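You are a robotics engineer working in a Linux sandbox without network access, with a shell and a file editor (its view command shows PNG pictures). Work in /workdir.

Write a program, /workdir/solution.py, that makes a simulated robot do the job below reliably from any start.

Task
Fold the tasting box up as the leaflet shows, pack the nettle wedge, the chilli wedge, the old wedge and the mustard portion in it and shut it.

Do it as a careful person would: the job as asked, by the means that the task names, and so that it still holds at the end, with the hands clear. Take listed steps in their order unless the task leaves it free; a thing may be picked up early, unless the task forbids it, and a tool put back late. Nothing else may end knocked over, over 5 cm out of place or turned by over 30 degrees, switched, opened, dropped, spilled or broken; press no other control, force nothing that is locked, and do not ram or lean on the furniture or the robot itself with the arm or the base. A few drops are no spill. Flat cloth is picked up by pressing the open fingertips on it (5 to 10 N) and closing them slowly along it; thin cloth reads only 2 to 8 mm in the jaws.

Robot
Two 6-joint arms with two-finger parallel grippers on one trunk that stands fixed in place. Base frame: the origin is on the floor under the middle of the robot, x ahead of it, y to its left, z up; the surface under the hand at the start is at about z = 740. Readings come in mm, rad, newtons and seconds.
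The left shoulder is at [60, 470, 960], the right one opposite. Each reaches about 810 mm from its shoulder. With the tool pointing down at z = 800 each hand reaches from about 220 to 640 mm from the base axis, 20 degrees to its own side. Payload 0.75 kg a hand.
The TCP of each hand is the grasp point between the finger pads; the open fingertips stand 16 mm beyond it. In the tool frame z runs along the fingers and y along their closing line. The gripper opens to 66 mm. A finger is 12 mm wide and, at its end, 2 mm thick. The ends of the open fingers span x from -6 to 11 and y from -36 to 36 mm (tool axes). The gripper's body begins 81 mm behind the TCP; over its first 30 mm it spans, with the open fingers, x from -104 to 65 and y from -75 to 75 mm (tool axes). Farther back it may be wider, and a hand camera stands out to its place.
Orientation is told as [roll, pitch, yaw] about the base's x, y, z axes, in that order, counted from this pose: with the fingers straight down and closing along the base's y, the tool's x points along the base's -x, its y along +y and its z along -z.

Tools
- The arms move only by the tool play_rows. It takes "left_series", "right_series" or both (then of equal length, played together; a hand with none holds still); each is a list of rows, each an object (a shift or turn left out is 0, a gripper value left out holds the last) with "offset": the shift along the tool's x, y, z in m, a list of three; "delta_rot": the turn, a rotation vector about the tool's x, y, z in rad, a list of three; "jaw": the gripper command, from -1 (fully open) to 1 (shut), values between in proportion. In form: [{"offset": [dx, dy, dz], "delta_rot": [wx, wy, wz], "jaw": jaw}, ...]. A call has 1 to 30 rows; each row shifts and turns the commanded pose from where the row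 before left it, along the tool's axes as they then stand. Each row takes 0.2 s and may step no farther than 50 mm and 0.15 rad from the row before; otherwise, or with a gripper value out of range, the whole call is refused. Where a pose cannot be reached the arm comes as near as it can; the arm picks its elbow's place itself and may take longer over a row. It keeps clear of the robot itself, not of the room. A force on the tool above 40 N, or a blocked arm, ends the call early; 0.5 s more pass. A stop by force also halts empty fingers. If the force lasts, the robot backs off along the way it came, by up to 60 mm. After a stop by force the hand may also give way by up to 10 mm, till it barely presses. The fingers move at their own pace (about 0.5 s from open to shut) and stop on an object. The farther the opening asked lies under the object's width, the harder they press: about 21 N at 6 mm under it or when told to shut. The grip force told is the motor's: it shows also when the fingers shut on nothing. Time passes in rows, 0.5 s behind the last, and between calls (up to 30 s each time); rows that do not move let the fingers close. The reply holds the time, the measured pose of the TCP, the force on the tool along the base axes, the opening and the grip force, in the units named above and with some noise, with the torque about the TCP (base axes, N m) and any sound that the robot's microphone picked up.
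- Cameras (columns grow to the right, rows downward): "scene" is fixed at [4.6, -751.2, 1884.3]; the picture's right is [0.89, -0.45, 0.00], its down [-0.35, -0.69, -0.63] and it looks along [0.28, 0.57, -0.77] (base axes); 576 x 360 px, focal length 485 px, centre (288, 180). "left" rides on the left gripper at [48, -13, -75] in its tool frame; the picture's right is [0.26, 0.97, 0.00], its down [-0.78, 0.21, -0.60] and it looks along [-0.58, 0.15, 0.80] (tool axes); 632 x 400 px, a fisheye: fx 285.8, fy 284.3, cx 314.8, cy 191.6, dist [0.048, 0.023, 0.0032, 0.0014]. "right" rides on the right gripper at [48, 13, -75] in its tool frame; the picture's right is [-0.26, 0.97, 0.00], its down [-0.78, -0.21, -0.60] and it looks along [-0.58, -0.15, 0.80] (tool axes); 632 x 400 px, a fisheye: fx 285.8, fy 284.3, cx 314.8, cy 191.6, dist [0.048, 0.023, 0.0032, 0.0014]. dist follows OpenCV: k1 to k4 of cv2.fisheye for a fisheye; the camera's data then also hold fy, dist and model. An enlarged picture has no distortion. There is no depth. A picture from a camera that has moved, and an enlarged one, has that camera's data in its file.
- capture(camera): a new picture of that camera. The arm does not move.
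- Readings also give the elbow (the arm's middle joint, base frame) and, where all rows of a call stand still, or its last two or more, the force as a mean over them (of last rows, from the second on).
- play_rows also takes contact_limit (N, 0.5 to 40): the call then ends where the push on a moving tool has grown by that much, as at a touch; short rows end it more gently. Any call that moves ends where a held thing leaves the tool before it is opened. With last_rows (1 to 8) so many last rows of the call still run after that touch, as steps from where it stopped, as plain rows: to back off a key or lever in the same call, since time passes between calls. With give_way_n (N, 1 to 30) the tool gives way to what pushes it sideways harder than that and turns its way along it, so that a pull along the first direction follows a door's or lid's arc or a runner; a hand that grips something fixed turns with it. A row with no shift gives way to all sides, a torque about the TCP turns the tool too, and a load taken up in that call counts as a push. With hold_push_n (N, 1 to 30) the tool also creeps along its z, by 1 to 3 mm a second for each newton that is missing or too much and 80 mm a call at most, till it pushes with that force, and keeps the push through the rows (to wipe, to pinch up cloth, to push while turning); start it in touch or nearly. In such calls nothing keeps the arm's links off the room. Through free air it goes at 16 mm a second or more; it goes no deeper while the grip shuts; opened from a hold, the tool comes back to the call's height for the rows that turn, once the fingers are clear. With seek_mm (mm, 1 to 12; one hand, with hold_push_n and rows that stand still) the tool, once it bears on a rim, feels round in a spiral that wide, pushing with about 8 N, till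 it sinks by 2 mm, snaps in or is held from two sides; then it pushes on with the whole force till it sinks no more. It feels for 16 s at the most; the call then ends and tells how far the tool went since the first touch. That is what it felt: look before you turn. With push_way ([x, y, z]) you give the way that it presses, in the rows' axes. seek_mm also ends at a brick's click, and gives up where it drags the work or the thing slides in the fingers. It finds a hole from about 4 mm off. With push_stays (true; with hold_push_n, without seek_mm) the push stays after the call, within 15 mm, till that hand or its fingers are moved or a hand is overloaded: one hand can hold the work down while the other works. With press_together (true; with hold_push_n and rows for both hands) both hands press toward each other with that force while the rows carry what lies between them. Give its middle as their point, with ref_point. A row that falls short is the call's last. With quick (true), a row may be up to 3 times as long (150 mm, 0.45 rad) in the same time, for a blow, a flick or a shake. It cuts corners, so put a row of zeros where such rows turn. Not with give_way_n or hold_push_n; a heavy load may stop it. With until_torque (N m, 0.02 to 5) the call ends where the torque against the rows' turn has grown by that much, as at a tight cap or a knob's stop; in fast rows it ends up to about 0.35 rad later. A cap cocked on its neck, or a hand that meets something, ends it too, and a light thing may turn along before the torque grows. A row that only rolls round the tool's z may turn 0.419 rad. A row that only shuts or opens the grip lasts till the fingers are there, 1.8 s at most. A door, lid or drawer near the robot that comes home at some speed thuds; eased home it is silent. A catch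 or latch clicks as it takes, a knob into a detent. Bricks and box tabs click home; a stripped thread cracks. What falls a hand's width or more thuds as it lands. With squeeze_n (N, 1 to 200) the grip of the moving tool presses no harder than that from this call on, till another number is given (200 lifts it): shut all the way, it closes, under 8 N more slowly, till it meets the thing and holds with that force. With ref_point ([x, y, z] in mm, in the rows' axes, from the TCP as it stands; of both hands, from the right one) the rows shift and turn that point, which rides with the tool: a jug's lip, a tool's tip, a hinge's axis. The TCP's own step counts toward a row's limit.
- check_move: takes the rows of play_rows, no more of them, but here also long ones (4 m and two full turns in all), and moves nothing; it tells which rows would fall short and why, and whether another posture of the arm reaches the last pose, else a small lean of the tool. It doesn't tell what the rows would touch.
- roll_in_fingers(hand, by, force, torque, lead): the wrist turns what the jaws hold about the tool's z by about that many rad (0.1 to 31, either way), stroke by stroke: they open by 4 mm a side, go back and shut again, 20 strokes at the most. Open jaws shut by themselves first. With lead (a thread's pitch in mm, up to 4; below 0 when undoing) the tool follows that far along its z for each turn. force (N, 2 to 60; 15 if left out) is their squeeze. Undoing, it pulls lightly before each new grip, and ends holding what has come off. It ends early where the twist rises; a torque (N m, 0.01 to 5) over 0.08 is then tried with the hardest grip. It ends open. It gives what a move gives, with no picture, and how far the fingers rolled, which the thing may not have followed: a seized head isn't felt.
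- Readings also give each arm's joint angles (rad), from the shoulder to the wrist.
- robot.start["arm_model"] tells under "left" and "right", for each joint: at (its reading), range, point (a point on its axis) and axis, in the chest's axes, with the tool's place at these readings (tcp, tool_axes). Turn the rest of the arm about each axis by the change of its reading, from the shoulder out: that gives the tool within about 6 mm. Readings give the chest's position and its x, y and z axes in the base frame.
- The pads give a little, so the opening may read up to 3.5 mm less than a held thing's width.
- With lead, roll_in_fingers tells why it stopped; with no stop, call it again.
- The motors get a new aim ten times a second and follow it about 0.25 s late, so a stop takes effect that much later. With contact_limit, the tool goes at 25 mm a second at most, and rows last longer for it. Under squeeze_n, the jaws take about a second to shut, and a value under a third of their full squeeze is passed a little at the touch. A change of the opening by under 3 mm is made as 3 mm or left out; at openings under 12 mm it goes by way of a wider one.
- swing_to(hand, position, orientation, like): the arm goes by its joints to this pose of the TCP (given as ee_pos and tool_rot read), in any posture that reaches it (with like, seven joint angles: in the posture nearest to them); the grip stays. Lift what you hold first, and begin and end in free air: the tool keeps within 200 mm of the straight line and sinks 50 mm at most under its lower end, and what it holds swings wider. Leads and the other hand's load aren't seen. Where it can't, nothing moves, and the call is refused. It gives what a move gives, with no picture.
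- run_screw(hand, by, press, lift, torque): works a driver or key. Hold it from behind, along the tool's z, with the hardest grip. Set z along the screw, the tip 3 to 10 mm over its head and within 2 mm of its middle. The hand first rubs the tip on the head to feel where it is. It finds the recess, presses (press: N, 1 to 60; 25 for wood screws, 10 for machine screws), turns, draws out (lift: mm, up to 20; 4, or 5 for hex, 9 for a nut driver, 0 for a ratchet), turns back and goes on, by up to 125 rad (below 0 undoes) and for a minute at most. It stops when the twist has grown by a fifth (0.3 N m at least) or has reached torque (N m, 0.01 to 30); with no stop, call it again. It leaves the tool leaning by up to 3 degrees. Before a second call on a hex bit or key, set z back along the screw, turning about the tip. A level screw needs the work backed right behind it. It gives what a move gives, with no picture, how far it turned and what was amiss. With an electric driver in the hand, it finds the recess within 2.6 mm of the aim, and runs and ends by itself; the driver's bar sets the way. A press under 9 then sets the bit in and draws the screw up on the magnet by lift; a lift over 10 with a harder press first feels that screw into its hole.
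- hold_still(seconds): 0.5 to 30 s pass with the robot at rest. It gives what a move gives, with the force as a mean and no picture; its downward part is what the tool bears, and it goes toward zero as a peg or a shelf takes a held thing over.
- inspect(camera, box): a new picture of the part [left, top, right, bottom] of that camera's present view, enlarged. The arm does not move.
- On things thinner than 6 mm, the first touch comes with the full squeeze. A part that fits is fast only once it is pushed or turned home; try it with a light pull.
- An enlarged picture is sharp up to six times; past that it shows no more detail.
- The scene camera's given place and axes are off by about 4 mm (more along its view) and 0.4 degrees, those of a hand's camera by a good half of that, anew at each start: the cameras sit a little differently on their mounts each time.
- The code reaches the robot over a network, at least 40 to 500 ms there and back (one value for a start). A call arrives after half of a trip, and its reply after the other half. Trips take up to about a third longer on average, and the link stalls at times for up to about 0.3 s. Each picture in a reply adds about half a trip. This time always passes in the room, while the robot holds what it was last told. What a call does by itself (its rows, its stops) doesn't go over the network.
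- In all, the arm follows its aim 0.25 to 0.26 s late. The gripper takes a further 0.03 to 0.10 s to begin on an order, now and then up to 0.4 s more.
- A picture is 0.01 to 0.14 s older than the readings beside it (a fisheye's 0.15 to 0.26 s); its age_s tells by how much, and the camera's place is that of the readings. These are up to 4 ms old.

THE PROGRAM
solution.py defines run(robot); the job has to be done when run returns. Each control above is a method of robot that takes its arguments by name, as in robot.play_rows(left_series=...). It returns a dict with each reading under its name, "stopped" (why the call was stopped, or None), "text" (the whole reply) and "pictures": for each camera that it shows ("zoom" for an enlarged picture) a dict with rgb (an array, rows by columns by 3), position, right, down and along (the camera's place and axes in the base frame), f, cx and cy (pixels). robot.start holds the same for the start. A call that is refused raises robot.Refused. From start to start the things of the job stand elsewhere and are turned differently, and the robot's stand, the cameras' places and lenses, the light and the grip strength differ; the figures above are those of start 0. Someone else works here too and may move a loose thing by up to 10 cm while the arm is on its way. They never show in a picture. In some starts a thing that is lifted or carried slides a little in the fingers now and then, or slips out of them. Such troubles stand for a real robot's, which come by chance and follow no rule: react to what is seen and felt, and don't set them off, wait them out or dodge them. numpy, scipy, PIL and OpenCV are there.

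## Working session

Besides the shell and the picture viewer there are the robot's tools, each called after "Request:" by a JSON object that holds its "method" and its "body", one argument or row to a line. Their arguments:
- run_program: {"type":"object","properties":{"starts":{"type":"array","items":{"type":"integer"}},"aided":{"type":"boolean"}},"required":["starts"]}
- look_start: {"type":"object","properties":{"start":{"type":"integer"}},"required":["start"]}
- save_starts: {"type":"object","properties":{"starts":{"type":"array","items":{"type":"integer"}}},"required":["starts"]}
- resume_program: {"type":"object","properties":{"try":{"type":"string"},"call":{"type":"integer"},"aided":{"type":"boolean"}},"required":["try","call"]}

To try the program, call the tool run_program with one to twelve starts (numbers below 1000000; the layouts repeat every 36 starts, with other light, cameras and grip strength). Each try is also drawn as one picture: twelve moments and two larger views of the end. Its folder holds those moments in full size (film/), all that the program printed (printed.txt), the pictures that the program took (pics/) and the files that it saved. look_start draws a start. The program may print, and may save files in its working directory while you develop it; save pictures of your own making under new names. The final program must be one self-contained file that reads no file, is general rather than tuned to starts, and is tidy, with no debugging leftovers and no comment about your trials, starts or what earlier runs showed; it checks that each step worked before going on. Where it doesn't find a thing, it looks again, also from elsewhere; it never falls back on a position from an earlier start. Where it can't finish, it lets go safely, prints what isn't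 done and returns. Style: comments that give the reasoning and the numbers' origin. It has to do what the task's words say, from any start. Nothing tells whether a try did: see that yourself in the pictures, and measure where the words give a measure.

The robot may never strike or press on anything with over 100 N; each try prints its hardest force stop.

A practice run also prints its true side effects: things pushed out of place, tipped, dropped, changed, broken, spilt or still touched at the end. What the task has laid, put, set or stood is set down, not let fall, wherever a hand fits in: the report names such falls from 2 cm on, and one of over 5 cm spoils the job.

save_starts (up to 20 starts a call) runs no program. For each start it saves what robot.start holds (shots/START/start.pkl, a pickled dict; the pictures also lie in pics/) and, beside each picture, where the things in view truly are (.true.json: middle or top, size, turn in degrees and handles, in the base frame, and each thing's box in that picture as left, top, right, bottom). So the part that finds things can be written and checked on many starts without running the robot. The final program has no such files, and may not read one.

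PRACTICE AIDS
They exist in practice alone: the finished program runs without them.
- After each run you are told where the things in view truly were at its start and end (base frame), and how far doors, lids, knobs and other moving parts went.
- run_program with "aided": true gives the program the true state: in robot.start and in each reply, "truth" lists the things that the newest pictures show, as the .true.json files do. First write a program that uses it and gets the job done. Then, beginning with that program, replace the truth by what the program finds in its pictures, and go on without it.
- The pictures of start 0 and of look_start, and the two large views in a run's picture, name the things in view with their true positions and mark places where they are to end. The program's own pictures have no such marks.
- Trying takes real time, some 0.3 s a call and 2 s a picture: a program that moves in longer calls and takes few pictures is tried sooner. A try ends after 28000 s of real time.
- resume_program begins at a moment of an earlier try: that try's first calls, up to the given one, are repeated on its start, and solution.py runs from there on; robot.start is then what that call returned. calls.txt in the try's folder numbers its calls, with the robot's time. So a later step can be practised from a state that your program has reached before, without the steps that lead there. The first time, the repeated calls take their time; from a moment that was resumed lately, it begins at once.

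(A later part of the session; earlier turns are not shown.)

```bash
cd /workdir; cat dev/src/10_base.py dev/src/20_arm.py dev/src/50_robot.py
```

```text
"""Fold the tasting box, pack it and shut it."""
import re

import cv2
import numpy as np
from scipy.ndimage import map_coordinates
from scipy.spatial.transform import Rotation

TABLE = 740.0            # height of the table top (mm), from the task sheet
UP, NONE = np.array([0.0, 0.0, 1.0]), np.zeros(3)
rad, deg = np.radians, np.degrees


class Trouble(Exception):
    """A step did not work, and trying again would not help."""


class Stopped(Trouble):
    """The robot ended a move early."""


# ---------------------------------------------------------------------------------------------
# Poses are 4 x 4 matrices in mm.
# ---------------------------------------------------------------------------------------------

def vec(*a):
    return np.array(a, float)


def unit(v):
    v = np.asarray(v, float)
    return v / (np.linalg.norm(v, axis=-1, keepdims=True) + 1e-12)


def turn(w):
    """Rotation matrix of a rotation vector."""
    return cv2.Rodrigues(np.array(w, float))[0]


def turn_of(R):
    return Rotation.from_matrix(R).as_rotvec()


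def pose(p=(0, 0, 0), R=None):
    T = np.eye(4)
    T[:3, 3] = p
    if R is not None:
        T[:3, :3] = R
    return T


def inverse(T):
    return pose(-T[:3, :3].T @ T[:3, 3], T[:3, :3].T)


def apply(T, X):
    return np.asarray(X, float) @ T[:3, :3].T + T[:3, 3]


def about(point, w):
    """The turn by the rotation vector w about a point."""
    R = turn(w)
    return pose(point - R @ point, R)


def small(x, point=np.zeros(3)):
    """A correction of x[:3] mm and x[3:] degrees about a point."""
    return pose(x[:3]) @ about(point, rad(x[3:]))


def flat(x, y, yaw):
    """The frame of something that lies on the table."""
    return pose((x, y, TABLE), turn(UP * yaw))


def between(A, B, s):
    return pose(A[:3, 3] + s * (B[:3, 3] - A[:3, 3]),
                A[:3, :3] @ turn(s * turn_of(A[:3, :3].T @ B[:3, :3])))


def gap(A, B):
    """Distance (mm) and angle (rad) between two poses."""
    return (np.linalg.norm(A[:3, 3] - B[:3, 3]),
            np.linalg.norm(turn_of(A[:3, :3].T @ B[:3, :3])))


# ---------------------------------------------------------------------------------------------
# The arms
# ---------------------------------------------------------------------------------------------

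HANDS = ("left", "right")
OTHER = {"left": "right", "right": "left"}
TOOL_DOWN = np.diag([-1.0, 1.0, -1.0])      # the tool's axes at roll = pitch = yaw = 0
UPPER_ARM = vec(59.5, 0, 300)               # link lengths, from robot.start["arm_model"]
FOREARM, WRIST_TO_TCP = 300.0, 199.8
Q_MIN = vec(-3.054, -1.815, 0.035, -3.054, -1.833, -3.054)
Q_MAX = vec(3.054, 1.222, 3.107, 3.054, 2.199, 3.054)
TIP = vec(2.5, 0, 16)                       # middle of the shut fingertips, in the tool frame
# Each joint sags under the weight that it bears, and stops short of its command by its friction,
# which grows with that weight. The numbers are fitted to the joints' readings in free air; with
# them in the command, the tool's error falls from 8 mm to 1 mm.
WEIGHTS = vec(2.26 / 300, 4.66 / 300, 1.0)            # of elbow, wrist (per mm) and hand
SAG = rad([0, 0.13, 0.13, 0.45, 0.33, 0])             # per unit of their moment
FRICTION, FRICTION_BY_SAG = rad([0.26, 0.16, 0.17, 0.07, 0.05, 0.31]), 0.47
STIFFNESS = 1000 * vec(90, 265, 240, 55, 100, 30)     # N mm per rad, from pressing on a table


def about_y(a):
    c, s = np.cos(a), np.sin(a)
    return np.array([[c, 0, s], [0, 1, 0], [-s, 0, c]])


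def about_z(a):
    c, s = np.cos(a), np.sin(a)
    return np.array([[c, -s, 0], [s, c, 0], [0, 0, 1]])


class Arm:
    """Kinematics and state of one arm.

    `nominal` poses are those that the robot reads and is commanded in. True poses follow from
    them by `error`: six joint offsets, the pose of the arm's foot and that of its camera.
    """

    def __init__(self, name, start):
        self.name = name
        self.side = 1 if name == "left" else -1
        self.shoulder = vec(60, 470 * self.side, 960)
        self.signs = vec(-self.side, 1, 1, -self.side, 1, -self.side)
        self.error = np.zeros(18)
        self.read(start)
        self.mount = inverse(self.nominal(self.q)) @ camera_pose(start["pictures"][name])
        self.bias = np.zeros(6)             # what the command has to make up for besides sag
        self.jaw = 66.0
        self.restart(self.nominal(self.q), self.q)

    def restart(self, command, aim):
        self.command = command              # the pose that the robot adds the next row to
        self.aim = aim                      # where the joints are meant to be
        self.push = np.zeros(3)             # the force that the fingertips are meant to push with
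        self.strain = np.zeros(6)           # how far the command lies beyond the aim for that
        self.way = np.zeros(6)              # the way each joint last went, -1 to 1

    def read(self, reply):
        name = self.name
        R = Rotation.from_euler("xyz", reply[name + "_tool_rot"]).as_matrix() @ TOOL_DOWN
        joints = np.array(reply[name + "_joint angles"])[[0, 1, 3, 4, 5, 6]] * self.signs
        # The pose is read more finely than the joints, but fixes them badly near a singularity.
        q = self.joints_for(pose(reply[name + "_ee_pos"], R), joints)
        self.q = q if q is not None and np.abs(q - joints).max() < 0.005 else joints
        self.width = reply[name + "_gripper_width"]
        self.force = np.array(reply[name + "_wrist_force"])

    def links(self, q):
        """Elbow, wrist and the tool's axes."""
        A = about_z(q[0]) @ about_y(q[1])
        B = A @ about_y(q[2])
        elbow = self.shoulder + A @ UPPER_ARM
        return elbow, elbow + B[:, 2] * FOREARM, B @ about_z(q[3]) @ about_y(q[4]) @ about_z(q[5])

    def nominal(self, q):
        _, wrist, R = self.links(q)
        return pose(wrist + R[:, 2] * WRIST_TO_TCP, R)

    def joints_for(self, T, near):
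        """Elbow-up joints for a nominal pose, the wrist as near as can be to `near`."""
        w = T[:3, 3] - WRIST_TO_TCP * T[:3, 2] - self.shoulder
        upper, crook = np.linalg.norm(UPPER_ARM), np.arctan2(UPPER_ARM[0], UPPER_ARM[2])
        c = (w @ w - upper ** 2 - FOREARM ** 2) / (2 * upper * FOREARM)
        if abs(c) > 1:
            return None
        bend = np.arccos(c)
        q1 = np.arctan2(w[1], w[0])
        q2 = (np.arctan2(np.hypot(w[0], w[1]), w[2]) - crook
              - np.arctan2(FOREARM * np.sin(bend), upper + FOREARM * c))
        q3 = bend + crook
        M = (about_z(q1) @ about_y(q2 + q3)).T @ T[:3, :3]
        both = [vec(q1, q2, q3, np.arctan2(s * M[1, 2], s * M[0, 2]),
                    s * np.arccos(np.clip(M[2, 2], -1, 1)), np.arctan2(s * M[2, 1], -s * M[2, 0]))
                for s in (1, -1)]
        return both[0] if near is None else min(both, key=lambda q: np.abs(q - near).sum())

    def tool(self, q=None, error=None):
        """The tool's true pose."""
        e = self.error if error is None else error
        return small(e[6:12], self.shoulder) @ self.nominal((self.q if q is None else q) + rad(e[:6]))

    def camera(self, q, error=None):
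        e = self.error if error is None else error
        return self.tool(q, e) @ self.mount @ small(e[12:])

    def tip(self):
        return apply(self.tool(), TIP)

    def solve(self, T, near=None):
        """The joints, as they are read, that put the tool truly at T; None if there are none."""
        offsets = rad(self.error[:6])
        q = self.joints_for(inverse(small(self.error[6:12], self.shoulder)) @ T,
                            None if near is None else near + offsets)
        if q is None:
            return None
        q = q - offsets
        # With the elbow straighter than 0.2 rad, the allowance for friction would be out of reach.
        fits = (q > Q_MIN + 0.03).all() and (q < Q_MAX - 0.03).all() and q[2] > 0.4
        return q if fits else None

    def loads(self, q, push):
        """How far the joints give under the arm's weight, and under a push of the fingertips."""
        def energies(q):
            elbow, wrist, R = self.links(q)
            tip = wrist + R @ (TIP + UP * WRIST_TO_TCP)
            return vec(WEIGHTS @ (elbow[2], wrist[2], R[2, 2]), tip @ push)

        slopes = (np.array([energies(q + d) for d in np.eye(6) * 1e-4]) - energies(q)) / 1e-4
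        return slopes[:, 0] * SAG, slopes[:, 1] / STIFFNESS

    def row(self, q, jaw=None, push=None):
        """The row that takes the joints to q, and pushes there. It moves the book-keeping on."""
        self.push = np.zeros(3) if push is None else push
        sag, strain = self.loads(q, self.push)
        self.way = np.clip(self.way + (q + strain - self.aim - self.strain) / rad(0.08), -1, 1)
        self.aim, self.strain = q, strain
        friction = FRICTION + FRICTION_BY_SAG * np.abs(sag + strain)
        command = self.nominal(q + sag + strain + friction * self.way + self.bias)
        # A row may be 50 mm and 0.15 rad long; the next one makes up for what is cut off.
        command = between(self.command, command, 1 / max(1, *np.divide(gap(self.command, command), (49, 0.147))))
        step = inverse(self.command) @ command
        self.command = command
        row = {"offset": (step[:3, 3] / 1000).tolist(), "delta_rot": turn_of(step[:3, :3]).tolist()}
        if jaw is not None and jaw != self.jaw:
            self.jaw = jaw
            row["jaw"] = float(np.clip(1 - jaw / 33, -1, 1))
        return row


# ---------------------------------------------------------------------------------------------
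# Moving and looking
# ---------------------------------------------------------------------------------------------

def grip_axes(pointing, closing):
    """The tool's axes with the fingers pointing one way and closing along (nearly) another."""
    z = unit(pointing)
    y = unit(closing - z * (np.asarray(closing) @ z))
    return np.stack([np.cross(y, z), y, z], 1)


def hand_axes(lean=(0, 0), roll=0.0):
    """The tool's axes, with its body leaning toward x and y by so many degrees. At a roll of 0
    the jaws close along y and the bulky camera mount sticks out toward x; at 90, toward y."""
    return turn(rad([-lean[1], lean[0], 0])) @ about_z(rad(roll)) @ TOOL_DOWN


def tip_at(point, R, tip=TIP):
    """The tool's pose that puts a point of the fingers at a point."""
    return pose(np.asarray(point, float) - R @ tip, R)


def raised(T, height):
    return pose(UP * height) @ T


def backed(T, distance):
    """The pose T, drawn back along the fingers."""
    return T @ pose(-UP * distance)


class Rig:
    """The robot, with its errors taken out."""

    def __init__(self, robot):
        self.robot = robot
        self.arms = {hand: Arm(hand, robot.start) for hand in HANDS}
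        self.scene_picture = robot.start["pictures"]["scene"]
        self.scene = camera_pose(self.scene_picture)
        self.time, self.clicks = 0.0, 0

    def note(self, reply):
        for arm in self.arms.values():
            arm.read(reply)
        self.time = reply["time_s"]
        self.clicks += sum(line.count("click") for line in reply["text"].splitlines() if line.startswith("heard"))
        return reply

    def swing(self, hand, q):
        """Go to the joints q through free air. Afterwards the robot's own command is known exactly."""
        arm = self.arms[hand]
        goal = arm.nominal(q + arm.loads(q, np.zeros(3))[0] + arm.bias)
        angles = Rotation.from_matrix(goal[:3, :3] @ TOOL_DOWN).as_euler("xyz")
        like = np.insert(q * arm.signs, 2, 0.0)
        self.note(self.robot.swing_to(hand=hand, position=goal[:3, 3].tolist(),
                                      orientation=angles.tolist(), like=like.tolist()))
        arm.restart(goal, q)

    def play(self, tracks, carrying=False, **options):
        """Play one track of (joints, jaw, push) for each hand named; a shorter one waits at its end."""
        stops = 0
        while True:
            count = max(len(track) for track in tracks.values())
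            tracks = {hand: track + track[-1:] * (count - len(track)) for hand, track in tracks.items()}
            series = {hand + "_series": [self.arms[hand].row(*step) for step in track[:30]]
                      for hand, track in tracks.items()}
            reply = self.note(self.robot.play_rows(**series, **options))
            why = reply["stopped"] or "".join(str(reply[key]) for key in reply if "out of reach" in key)
            if not why and count <= 30:
                return reply
            if not why:
                tracks = {hand: track[30:] for hand, track in tracks.items()}
                continue
            # A stop leaves both commands somewhere near the measured poses, so they are set anew.
            held = {hand: [(arm.aim, None, arm.push)] for hand, arm in self.arms.items()}
            for hand, arm in self.arms.items():
                arm.jaw = None
                try:
                    self.swing(hand, arm.q)
                except self.robot.Refused:
                    arm.restart(arm.nominal(arm.q), arm.q)
            # Card that gives way between the jaws is taken for a thing that has dropped out.
            stops += 1
            if carrying or "left the tool" not in why or stops > 8:
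                raise Stopped(why)
            row = int(re.search(r"row (\d+)", why).group(1)) - 1
            rest = {**held, **{hand: track[row:] for hand, track in tracks.items()}}
            tracks = {hand: [(self.arms[hand].q, None, track[0][2] * share) for share in (0.35, 0.7)] + track
                      for hand, track in rest.items()}

    def track(self, hand, goals, step=30.0, jaw=None):
        """Joints along straight lines through the goals, `step` mm of the fingertips to a row.

        A goal is a pose, or a pose with the jaws' opening and the force to push with there.
        """
        arm = self.arms[hand]
        q, shift = arm.aim, pose(TIP)
        last, pushed, track = arm.tool(q) @ shift, arm.push, []
        for goal in goals:
            goal, opening, push = goal if isinstance(goal, tuple) else (goal, jaw, np.zeros(3))
            goal = goal @ shift
            distance, angle = gap(last, goal)
            count = int(np.ceil(max(distance / step, angle / 0.11, np.linalg.norm(push - pushed) / 4, 1)))
            for s in np.arange(1, count + 1) / count:
                before, q = q, arm.solve(between(last, goal, s) @ inverse(shift), q)
                if q is None:
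                    raise Trouble(f"the {hand} hand cannot reach {np.round(goal[:3, 3])}")
                # With the wrist nearly straight, a short step can be a long way for its joints.
                parts = int(np.abs(q - before).max() / 0.2) + 1
                track += [(before + (q - before) * (i + 1) / parts, opening, pushed + s * (push - pushed))
                          for i in range(parts)]
            last, pushed = goal, push
        return track

    def joint_track(self, hand, poses, jaw=None):
        """Joints moving evenly through the poses: for free air, where it never meets a limit."""
        arm = self.arms[hand]
        last, track = arm.aim, []
        for goal in poses:
            q = arm.solve(goal)
            if q is None:
                raise Trouble(f"the {hand} hand cannot reach {np.round(goal[:3, 3])}")
            way = [arm.nominal(last + (q - last) * s) for s in np.linspace(0, 1, 13)]
            distance, angle = 12 * np.max([gap(a, b) for a, b in zip(way, way[1:])], 0)
            count = max(1, int(np.ceil(max(distance / 35, angle / 0.11, np.abs(q - last).max() / 0.15))))
            track += [(last + (q - last) * (i + 1) / count, jaw, NONE) for i in range(count)]
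            last = q
        return track

    def travel(self, hand, *poses, jaw=None):
        return self.play({hand: self.joint_track(hand, poses, jaw)})

    def go(self, hand, *poses, step=30.0, jaw=None, **options):
        return self.play({hand: self.track(hand, poses, step, jaw)}, **options)

    def go_both(self, left, right, step=30.0):
        return self.play({"left": self.track("left", left, step), "right": self.track("right", right, step)})

    def settle(self, hand, within=1.0, tries=4):
        """In free air, close in on the pose last aimed at, and learn the sag from what is left."""
        arm = self.arms[hand]
        for _ in range(tries):
            if np.linalg.norm(arm.tip() - apply(arm.tool(arm.aim), TIP)) < within:
                break
            miss = arm.aim - arm.q
            # A joint that has to go on the way it came only needs a little more command; one that
            # has to go back has to cross its whole band of friction.
            arm.way = np.where(np.abs(miss) > rad(0.1), np.sign(miss), arm.way)
            arm.bias = np.clip(arm.bias + 0.5 * miss, -rad(1), rad(1))
            self.play({hand: [(arm.aim, None, NONE)] * 2})

    def back_off(self):
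        """Open both hands a little, and draw them back along their fingers."""
        for hand, arm in self.arms.items():
            T, wide = arm.tool(), min(arm.width + 20, 66)
            self.play({hand: [(arm.q, wide, NONE)] * 4}, squeeze_n=200)
            for way_out in (backed(T, 70), backed(T, 35), raised(T, 50)):
                if arm.solve(way_out) is not None:
                    self.travel(hand, way_out)
                    break

    def look(self, *hands):
        """Views from the hands' cameras, once the arms are at rest."""
        self.note(self.robot.hold_still(seconds=0.5))
        return [View(self.robot.capture(camera=arm.name)["pictures"][arm.name], arm.camera(arm.q), arm.mount)
                for arm in map(self.arms.get, hands)]

    def overview(self, points=None):
        """A view from the scene camera, enlarged to the points if there are any."""
        if points is None:
            return View(self.robot.capture(camera="scene")["pictures"]["scene"], self.scene)
        px = View(self.scene_picture, self.scene).project(np.asarray(points))
        size = self.scene_picture["rgb"].shape[1::-1]
        low = np.clip(px.min(0) - 9, 0, np.subtract(size, 40))
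        high = np.clip(px.max(0) + 9, low + 40, size)
        reply = self.robot.inspect(camera="scene", box=[int(v) for v in (*low, *high)])
        return View(reply["pictures"]["zoom"], self.scene)

    def rest_pose(self, hand):
        """High up on the hand's own side, out of the scene camera's way."""
        return tip_at((330, 400 * self.arms[hand].side, 960), TOOL_DOWN)

    def rest(self):
        self.play({hand: self.joint_track(hand, [self.rest_pose(hand)]) for hand in HANDS})

    def make_way(self, hand):
        """Take the other hand out of the middle."""
        other = OTHER[hand]
        if abs(self.arms[other].tip()[1]) < 300:
            self.travel(other, self.rest_pose(other))

    def calibration_poses(self, hand, blank):
        """Poses over the blank that move every joint and keep much of the outline in view."""
        arm = self.arms[hand]
        middle = apply(blank, (0, 40 if hand == "left" else -190, 0))
        poses = []
        # Tips' shift out from the robot and toward the hand's side, height, tilt toward the
        # other side, tilt away from the robot, and roll of the hand (degrees).
        for out, aside, height, across, away, roll in (
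                (-70, 30, 190, 0, -15, 0), (-20, 60, 150, 35, -15, 30), (-60, 40, 110, 45, 0, 80),
                (10, 20, 130, 35, 10, 110), (-30, 20, 170, 10, 10, 60), (-90, -60, 120, 20, -20, 20),
                (-60, -40, 90, 35, -10, -35), (-20, -20, 140, 30, 10, -90), (-90, 50, 100, 5, -25, -30)):
            point = middle + (out, aside * arm.side, height)
            point[0] = np.clip(point[0], 310, 470)
            R = turn(rad([-across * arm.side, -away, 0])) @ about_z(rad(roll) * arm.side) @ TOOL_DOWN
            for _ in range(12):
                q = arm.solve(tip_at(point, R))
                if q is not None and q[2] > 0.6:
                    poses.append(tip_at(point, R))
                    break
                point += 15 * unit((arm.shoulder - point) * (1, 1, 0))
        return poses

    def close_ups(self, shape):
        """Two enlarged scene views, one of each half of the box."""
        corners = shape.corners()
        v = apply(inverse(shape.frame), corners)[:, 1]
        return [self.overview(part) for part in (corners[v > -160], corners[v < -90])]

    def find(self, shape, turns=60):
        """The box, wherever it may be, from the scene camera."""
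        score, shape = search(self.overview(), shape, turns)
        if score < 0.35:
            raise Trouble("the box is not to be seen")
        return refine(self.close_ups(shape), shape, {}, (24, 12, 6, 3, 3))

    def calibrate(self):
        """Learn the arms' and cameras' errors from views of the flat blank; gives its place."""
        for hand in HANDS:
            self.swing(hand, self.arms[hand].solve(self.rest_pose(hand)))
        for _ in range(3):
            blank = self.find(Shape((400, 0, 0)))
            shots = [(None, None, lock_on(view, blank)) for view in self.close_ups(blank)]
            for hand, arm in self.arms.items():
                for T in self.calibration_poses(hand, blank.frame):
                    self.travel(hand, T)
                    view, = self.look(hand)
                    shots.append((hand, arm.q, lock_on(view, blank)))
                self.travel(hand, self.rest_pose(hand))
            # The views only belong together if nobody has moved the blank meanwhile.
            if np.abs((self.find(blank).place - blank.place) * (1, 1, 300)).max() > 1.5:
                continue
            shots = [shot for shot in shots if shot[2] is not None]
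            given = camera_pose(self.scene_picture)
            misfit, self.scene, place = adjust(self.arms, shots, given, blank.place)
            shots = [shot for shot, m in zip(shots, misfit) if m < 0.8]
            if all(sum(shot[0] == hand for shot in shots) >= 5 for hand in HANDS):
                misfit, self.scene, place = adjust(self.arms, shots, given, place)
                log('cal', len(shots), np.round(np.array(misfit) * 100), [np.round(a.error, 1) for a in self.arms.values()])
                return Shape(place)
        raise Trouble("the arms could not be calibrated on the blank")
```

```bash
cd /workdir; cat dev/src/65_pack.py dev/src/45_items.py
```

```text
# ---------------------------------------------------------------------------------------------
# Packing
# ---------------------------------------------------------------------------------------------

# The wedges lie on the tray's diagonals, their points 6 mm from the middle: that leaves room for
# the fingers on both sides of each, and 7 mm for the lid's wings along the walls.
SLOTS = {name: vec(60 * np.cos(rad(angle)), 60 * np.sin(rad(angle)), rad(angle))
         for name, angle in zip(PORTIONS, (45, 135, -45, -135))}
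SQUEEZE = 4.5            # N; soft food dents from 7 N on, and the first touch overshoots a little


def outlines(shape, standing=False):
    """The panels as they are seen from above: all, or only those that stand up."""
    corners = [apply(move, np.vstack([PANELS[name].corners + UP * z for z in (0, CARD)]))
               for name, move in shape.moves().items()]
    return [X for X in corners if not standing or X[:, 2].max() > TABLE + 10]


def clearance(X, others):
    """How far, seen from above, the hull of some points lies from the hulls of others."""
    def hull(X):
        corners = cv2.convexHull(X[:, :2].astype(np.float32))[:, 0]
        return corners, unit((np.roll(corners, -1, 0) - corners)[:, ::-1] * (1, -1))

    def apart(A, B):
        return ((B[0] @ A[1].T).min(0) - (A[0] * A[1]).sum(1)).max()

    mine = hull(np.asarray(X))
    return min((max(apart(mine, other), apart(other, mine)) for other in map(hull, others)), default=np.inf)


def fingers(T, opening):
    """The two fingers' ends, as far up as a wall reaches; each flares by 20 degrees."""
    return [apply(T, [(x, side * (opening / 2 + y), -25) for x in (-14, 20) for y in (0, 16)]) for side in (1, -1)]


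class Packer:
    """Finds the portions, and carries them aside or into the box."""

    def __init__(self, folder):
        self.folder, self.rig = folder, folder.rig
        self.places = {}            # where each portion was last seen or put
        self.views = []             # the last survey of the table

    def ground(self, place):
        return TABLE + CARD * (clearance(footprint("", place), outlines(self.folder.shape)) < 0)

    def hand_for(self, name, place):
        """The hand on a place's side; in the middle, the one that brings the portion."""
        return HANDS[int(place[1] < 0 if abs(place[1]) > 90 else SLOTS[name][1] < 0)]

    def obstacles(self, name):
        return outlines(self.folder.shape, True) + [footprint(*item) for item in self.places.items() if item[0] != name]

    def survey(self):
        """Look over the whole table; gives all that may be a portion, the surest first."""
        rig, self.views, found = self.rig, [], []
        for x, z, lean in ((300, 1060, 18), (330, 1120, 0), (330, 1120, -16), (330, 1120, -32)):
            rig.play({hand: rig.joint_track(hand, [tip_at((x, 380 * arm.side, z), hand_axes((lean, 0)))], 66)
                      for hand, arm in rig.arms.items()})
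            self.views += rig.look(*HANDS)
        rig.rest()
        self.views.append(rig.overview())
        for view in self.views:
            found += portions_in(view, (500, 0), (300, 650))
            found += portions_in(view, apply(self.folder.shape.frame, -120 * V)[:2], (130, 250), TABLE + CARD)
        return sorted(found, key=lambda match: -match[0])

    def glance(self, hand, name, place, span):
        """How well a hand's camera shows a portion near a place, and where."""
        view, = self.rig.look(hand)
        found = portions_in(view, place[:2], span, self.ground(place))
        log('   look', name, place[:2], [(round(float(s), 2), n[:3], np.round(p * (1, 1, 57.3)).tolist()) for s, n, p in found])
        return next(((score, seen) for score, kind, seen in found if kind == name), (0, None))

    def look_at(self, name, place):
        """Look for a portion from close by, twice if it is not where it was; True if it is found."""
        for _ in range(2):
            hand = self.hand_for(name, place)
            arm, point = self.rig.arms[hand], vec(*place[:2], TABLE + 110)
            out = unit((point - arm.shoulder) * (1, 1, 0))
            R = about_z(np.arctan2(out[1], out[0])) @ hand_axes((-12, 0))
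            poses = [tip_at(point - back * out, R) for back in range(50, 200, 10)]
            self.rig.make_way(hand)
            self.rig.travel(hand, next((T for T in poses if arm.solve(T) is not None), poses[-1]), jaw=66)
            score, seen = self.glance(hand, name, place, 125)
            if seen is None:
                return False
            if score > 0.45 and np.linalg.norm((seen - place)[:2]) < 40:
                self.places[name] = seen
                return True
            place = seen
        return False

    def locate(self, name):
        """Where a portion is right now."""
        if name in self.places and self.look_at(name, self.places[name]):
            return self.places[name]
        for _ in range(2):
            tried = []
            for _, kind, place in self.survey():
                if kind == name and len(tried) < 4 and all(np.linalg.norm((place - p)[:2]) > 40 for p in tried):
                    tried.append(place)
                    if self.look_at(name, place):
                        return self.places[name]
        raise Trouble(f"the {name} is not to be found")

    def grips(self, name, tilt):
        """The poses that grip a portion 7 mm above its foot and the openings that there is room
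        for, the roomiest first."""
        place, wedge, obstacles = self.places[name], "wedge" in name, self.obstacles(name)
        out = unit((vec(*place[:2], 0) - self.rig.arms[self.hand_for(name, place)].shoulder) * (1, 1, 0))
        grips = []
        for flip in rad([0, 180] if wedge else np.arange(0, 360, 30)):
            R = turn(np.cross(out, UP) * rad(tilt)) @ about_z(place[2] + flip) @ TOOL_DOWN
            # Of a leaning hand's open fingers, the lower one has to stay off the table.
            height = max(7, 3 + 33 * abs(R[2, 1])) + self.ground(place) - TABLE
            # The pads meet a wedge with their edges, so their middles lie 8 mm short of its centre of mass.
            T = tip_at(apply(flat(*place), (-8 * wedge, 0, height)), R)
            for opening in (66, 56, 48) if wedge else (66, 60):
                if min(clearance(X, obstacles) for X in fingers(T, opening)) > 0:
                    # The camera mount keeps off the robot's platform, and off the leaflet behind the box.
                    x, y, _ = apply(T, (-118, 0, -95))
                    grips.append((min(x - 180, np.hypot(x - 750, y) - 250, 150) + opening - 10 * T[0, 0], T, opening))
                    break
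        return [grip[1:] for grip in sorted(grips, key=lambda grip: -grip[0])]

    def way_for(self, name, goals, tilts):
        """A grip and its opening, one of the goals and the pose that sets the portion down there."""
        place, obstacles = self.places[name], self.obstacles(name)
        arm = self.rig.arms[self.hand_for(name, place)]
        for tilt in tilts:
            grips = self.grips(name, tilt)
            for goal in goals:
                for grip, opening in grips:
                    drop = pose(UP * (self.ground(goal) - self.ground(place))) @ flat(*goal) @ inverse(flat(*place)) @ grip
                    if (all(arm.solve(pose(UP * up) @ T) is not None for T in (grip, drop) for up in (-5, 80))
                            and min(clearance(X, obstacles) for X in fingers(drop, width_of(name) + 12)) > 0):
                        return grip, opening, goal, drop
        return None

    def take(self, hand, name, grip, opening):
        """Grip a portion, after a last look from just above it; False if it is not there any more."""
        rig, place = self.rig, self.places[name]
        rig.travel(hand, raised(grip, 85), jaw=66)
        rig.go(hand, raised(grip, 55), step=20)
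        rig.settle(hand)
        _, seen = self.glance(hand, name, place, 25)
        if seen is None or np.linalg.norm((seen - place)[:2]) > 7 or np.cos(seen[2] - place[2]) < 0.99 - 2 * ("wedge" not in name):
            return False
        rig.go(hand, raised(grip, 26), jaw=opening, step=15)
        rig.settle(hand)
        rig.go(hand, grip, step=10)
        rig.go(hand, *[(grip, 0, NONE)] * 10, squeeze_n=SQUEEZE)
        log(f'   grip {rig.arms[hand].width} g{rig.robot.last[hand + "_grasp_force"]}', dev_item(rig, name, hand))
        return abs(rig.arms[hand].width - width_of(name)) < 9

    def carry(self, name, grip, opening, goal, drop):
        """Pick a portion up and set it down; False if it was missed or slipped out."""
        rig, hand = self.rig, self.hand_for(name, self.places[name])
        arm, obstacles, done = rig.arms[hand], self.obstacles(name), False
        # The hand draws back from the leaflet before it turns, and turns the way that its wrist can.
        start = pose((min(0, 500 - grip[0, 3]), 0, 0)) @ grip
        joints = arm.solve(drop) - arm.solve(start)
        roll = joints[0] - joints[5]
        roll += (np.arctan2(*(drop @ inverse(grip))[1::-1, 0]) - roll + np.pi) % (2 * np.pi) - np.pi
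        way = [between(grip, start, s) for s in np.arange(0, 1, 20 / (gap(grip, start)[0] + 1e-6))]
        way += [pose(start[:3, 3] + s * (drop - start)[:3, 3], about_z(s * roll) @ grip[:3, :3])
                for s in np.linspace(0, 1, int(gap(start, drop)[0] / 20) + 4)]
        # The portion is carried just above the others, and only rises over the walls near its way.
        heights = [max([HIGH + 9] + [X[:, 2].max() - TABLE + 13 for X in obstacles
                               if clearance(footprint("", T[:3, 3]), [X]) < 55]) for T in way]
        way = list(map(raised, way, heights))
        if self.take(hand, name, grip, opening):
            try:
                rig.go(hand, *way, step=25, carrying=True)
                log(f'   carried {arm.width}', dev_item(rig, name, hand))
                rig.go(hand, raised(drop, 30), step=15, carrying=True)
                rig.settle(hand)
                rig.go(hand, raised(drop, 6), *[raised(drop, -1)] * 2, step=6, carrying=True)
                done = arm.width > width_of(name) - 14
            except Stopped as why:
                log('   lost', why, arm.width)
                # A portion that is still in the jaws is taken back, not let fall.
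                if arm.width > width_of(name) - 14:
                    here = np.argmin([gap(T, arm.tool())[0] for T in way])
                    rig.go(hand, *way[here::-1], raised(grip, 6), grip, grip, step=15)
            self.places[name] = goal if done else arm.tip() * (1, 1, 0)
        T, wide = arm.tool(arm.aim), width_of(name) + 12 if done else opening
        rig.go(hand, *[(T, wide, NONE)] * 5, (raised(T, TABLE + 115 - T[2, 3]), wide, NONE), step=15, squeeze_n=200)
        log('   put', dev_item(rig, name, hand))
        return done

    def bare(self, place, radius):
        """Whether the last survey showed table all round a place, or else a portion."""
        points = apply(flat(*place), ring(rad(np.arange(0, 360, 15)), radius, 0))
        seen = np.any([view.sample(view.green, view.project(points)) > 0.65 for view in self.views], 0)
        known = np.any([np.linalg.norm(points[:, :2] - p[:2], axis=1) < 65 for p in self.places.values()], 0)
        return (seen | known).mean() > 0.85

    def set_aside(self, name, taken):
        """Move a portion to the nearest place within easy reach that is clear of some outlines."""
        place = self.places[name]
        side = self.rig.arms[self.hand_for(name, place)].side
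        others = [p for other, p in self.places.items() if other != name]
        spots = [vec(x, y * side, yaw) for x in range(350, 571, 20) for y in range(370, 481, 20) for yaw in (0, np.pi)]
        spots = [spot for spot in spots if all(np.linalg.norm((spot - p)[:2]) > 115 for p in others)
                 and self.bare(spot, 55) and clearance(footprint(name, spot), taken) > 33]
        spots.sort(key=lambda spot: np.linalg.norm((spot - place)[:2]) - 30 * np.cos(spot[2] - place[2]))
        way = self.way_for(name, spots[:24], range(0, 33, 4))
        if way is None:
            raise Trouble(f"the {name} cannot be moved")
        self.carry(name, *way)

    def clear(self, taken):
        """Take the portions out of the outlines that the box and the hands are going to need."""
        self.places = {name: place for _, name, place in self.survey()[::-1]}
        for name in PORTIONS:
            for _ in range(6):
                if clearance(footprint(name, self.locate(name)), taken) > 22:
                    break
                self.set_aside(name, taken)
            else:
                raise Trouble(f"the {name} is still in the way")
        self.rig.rest()

    def slots(self, name):
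        """The free places in the tray: the portion's own slot, the others', and then any."""
        shape, others = self.folder.shape, [footprint(*item) for item in self.places.items() if item[0] != name]
        anywhere = sorted((vec(u, v, yaw) for u in range(-54, 55, 12) for v in range(-54, 55, 12)
                           for yaw in rad(np.arange(0, 360, 45))), key=lambda p: np.linalg.norm((p - SLOTS[name])[:2]))
        slots = [np.r_[apply(shape.frame, slot * (1, 1, 0))[:2], shape.place[2] + slot[2]]
                 for slot in [SLOTS[name], *SLOTS.values(), *anywhere] if np.abs(footprint(name, slot)[:, :2]).max() < 80]
        return [slot for slot in slots if clearance(footprint(name, slot), others) > 3]

    def is_packed(self, name):
        """Whether a portion lies inside the tray, and clear of where the wings come down (85.6 mm)."""
        return np.abs(apply(inverse(self.folder.shape.frame), footprint(name, self.places[name]))[:, :2]).max() < 84

    def pack(self, name):
        """A portion that has slipped into the tray is picked up again, and set down properly."""
        set_down = False
        for _ in range(8):
            self.folder.see()
            self.locate(name)
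            if set_down and self.is_packed(name):
                return
            way = self.way_for(name, self.slots(name), [0])
            if way is None:
                self.set_aside(name, outlines(self.folder.shape))
            set_down = way is not None and self.carry(name, *way)
        raise Trouble(f"the {name} would not go into the box")


# ---------------------------------------------------------------------------------------------
# Finding the portions in pictures
# ---------------------------------------------------------------------------------------------
# A wedge is a sector 83 mm long and 53 mm wide, the mustard a tub of 53 mm; all are 24 mm high.
# A portion's frame has its origin under its centre of mass, and x toward a wedge's rind.

PORTIONS = ("nettle wedge", "chilli wedge", "old wedge", "mustard portion")
HIGH = 24.0
APEX = 54.0              # from a wedge's point to its centre of mass


def ring(angles, radius, height, x=0):
    return np.stack([x + radius * np.cos(angles), radius * np.sin(angles), np.full(len(angles), height)], 1)


WEDGE = np.vstack([np.vstack([(-APEX, 0, z), ring(rad(np.linspace(-18.6, 18.6, 5)), radius, z, -APEX)])
                   for radius, z in ((81, HIGH), (83, HIGH - 4), (83, 0))])
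TUB = np.vstack([ring(rad(np.arange(0, 360, 15)), radius, z) for radius, z in ((26.5, HIGH), (22, 0))])


def silhouette(solid, yaw, eye, spacing):
    """The outline of a solid as it is seen from the eye, on the plane of its top: evenly spaced
    points, and which of 24 ways their normals point."""
    X = solid @ about_z(yaw).T
    X = eye + (X - eye) * ((eye[2] - HIGH) / (eye[2] - X[:, 2:]))
    hull = cv2.convexHull(X[:, :2].astype(np.float32))[:, 0].astype(float)
    edges = np.roll(hull, -1, 0) - hull
    ends = np.r_[0, np.cumsum(np.linalg.norm(edges, axis=1))]
    s = np.arange(spacing / 2, ends[-1], spacing)
    i = np.searchsorted(ends, s) - 1
    ways = np.round(np.arctan2(-edges[i, 0], edges[i, 1]) / rad(15)).astype(int) % 24
    return hull[i] + unit(edges[i]) * (s - ends[i])[:, None], ways


class Plan:
    """A view laid onto the plane of the portions' tops, within `span` mm of a place, with maps
    of how sharp an edge faces each of 24 ways and has bare table or card beyond it."""

    MARGIN = 110         # the longest way from a wedge's middle to its outline in a slanting view

    def __init__(self, view, centre, span, cell, ground):
        self.view, self.cell, self.pad = view, cell, int(self.MARGIN / cell)
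        self.top = ground + HIGH
        self.x, self.y = (c + cell * np.arange(-int(s / cell) - self.pad, int(s / cell) + self.pad + 1)
                          for c, s in zip(centre, np.broadcast_to(span, 2)))
        X = np.stack(np.broadcast_arrays(self.x[:, None], self.y, self.top), -1)
        px = view.project(X)
        shows = view.unhidden(X.reshape(-1, 3)).reshape(X.shape[:2]) | (view.mount is None)
        # Shadows and glare change the light softly, and the hue hardly at all.
        layers = [view.sample(image, px) for image in (view.hue[..., 0], view.hue[..., 1], 0.4 * view.light)]
        bare = shows & ((view.sample(view.green, px) > 0.5) | (view.sample(view.card, px) > 0.65) & (ground > TABLE))
        blur = max(1.0, np.linalg.norm(view.T[:3, 3] - X[len(X) // 2, X.shape[1] // 2]) / view.lens["f"] / cell * 0.6)
        slopes = np.nan_to_num(np.gradient(cv2.GaussianBlur(np.stack(layers, -1), (0, 0), blur), axis=(0, 1)))
        self.edges = []
        for way in rad(np.arange(0, 360, 15)):
            n = vec(np.cos(way), np.sin(way))
            across, along = (np.linalg.norm(np.tensordot(d, slopes, 1), axis=-1) for d in (n, n[::-1] * (1, -1)))
            beyond = np.roll(bare, -np.round(n * (2 * blur + 3 / cell)).astype(int), (0, 1))
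            sharp = np.maximum(across - along, 0) * blur
            self.edges.append((sharp / (sharp + 0.025) * beyond).astype(np.float32))

    def best(self, solid, yaws, rows, columns):
        """The best score and place of a solid with its middle in the given ranges of cells."""
        eye = self.view.T[:3, 3] - (self.x[sum(rows) // 2], self.y[sum(columns) // 2], self.top - HIGH)
        best = (0.0, None)
        for yaw in yaws:
            points, ways = silhouette(solid, yaw, eye, 2.5 * self.cell)
            cells = np.clip(np.round(points / self.cell).astype(int), -self.pad, self.pad)
            score = sum(self.edges[way][rows[0] + i:rows[1] + i, columns[0] + j:columns[1] + j]
                        for (i, j), way in zip(cells, ways)) / len(ways)
            i, j = np.unravel_index(score.argmax(), score.shape)
            if score[i, j] > best[0]:
                best = (score[i, j], vec(self.x[rows[0] + i], self.y[columns[0] + j], yaw))
        return best

    def tiles(self, size):
        """The area in parts so small that a solid looks alike all over each."""
        cuts = [np.linspace(self.pad, len(a) - self.pad, int((len(a) - 2 * self.pad) * self.cell / size) + 2).astype(int)
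                for a in (self.x, self.y)]
        return [(rows, columns) for rows in zip(cuts[0], cuts[0][1:]) for columns in zip(cuts[1], cuts[1][1:])]


def kind_of(view, solid, place, ground):
    """Which portion a matched outline is, by the colour of its top beside the label; or None."""
    spots = (ring(rad(np.arange(0, 360, 15)), 21, HIGH) if solid is TUB else
             np.array([(x, y * (x + APEX), HIGH) for x in np.arange(-36, -17, 3.0) for y in (-0.15, 0, 0.15)]))
    px = view.project(apply(flat(*place), spots) + UP * (ground - TABLE))
    red, blue, light = (np.median(np.nan_to_num(view.sample(image, px)))
                        for image in (view.hue[..., 0], view.hue[..., 1], view.light - view.table_light))
    if solid is TUB:
        return "mustard portion" if red > -0.12 and red - blue > 0.3 else None
    if red > 0.25:
        return "chilli wedge"
    if red < -0.15:
        return "nettle wedge"
    return "old wedge" if red - blue < 0.25 and light > -0.3 else None


def portions_in(view, centre, span, ground=TABLE):
    """The portions within `span` mm of a place, as (score, name, place), the surest first.

    A portion in full view scores 0.55 to 0.9; edges that only happen to fit score up to 0.4.
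    """
    plan, found = Plan(view, centre, span, 2.5, ground), []
    rough = [(*plan.best(solid, yaws, *tile), solid) for tile in plan.tiles(50)
             for solid, yaws in ((WEDGE, rad(np.arange(0, 360, 8))), (TUB, [0]))]
    for score, place, solid in sorted(rough, key=lambda match: -match[0]):
        if score < 0.36 or any(np.linalg.norm(place[:2] - other[:2]) < 35 for _, _, other in found):
            continue
        plan = Plan(view, place[:2], 6, 1.0, ground)
        turns = rad(np.arange(-9, 10, 1.5)) if solid is WEDGE else np.zeros(1)
        fine, place = plan.best(solid, place[2] + turns, *plan.tiles(50)[0])
        if fine > 0.3:
            found.append(((score + fine) / 2, kind_of(view, solid, place, ground), place))
    return [match for match in found if match[1]]


def footprint(name, place):
    return apply(flat(*place), WEDGE if "wedge" in name else TUB)


def width_of(name):
    """What the jaws read on a portion (mm)."""
    return 34 if "wedge" in name else 50
```

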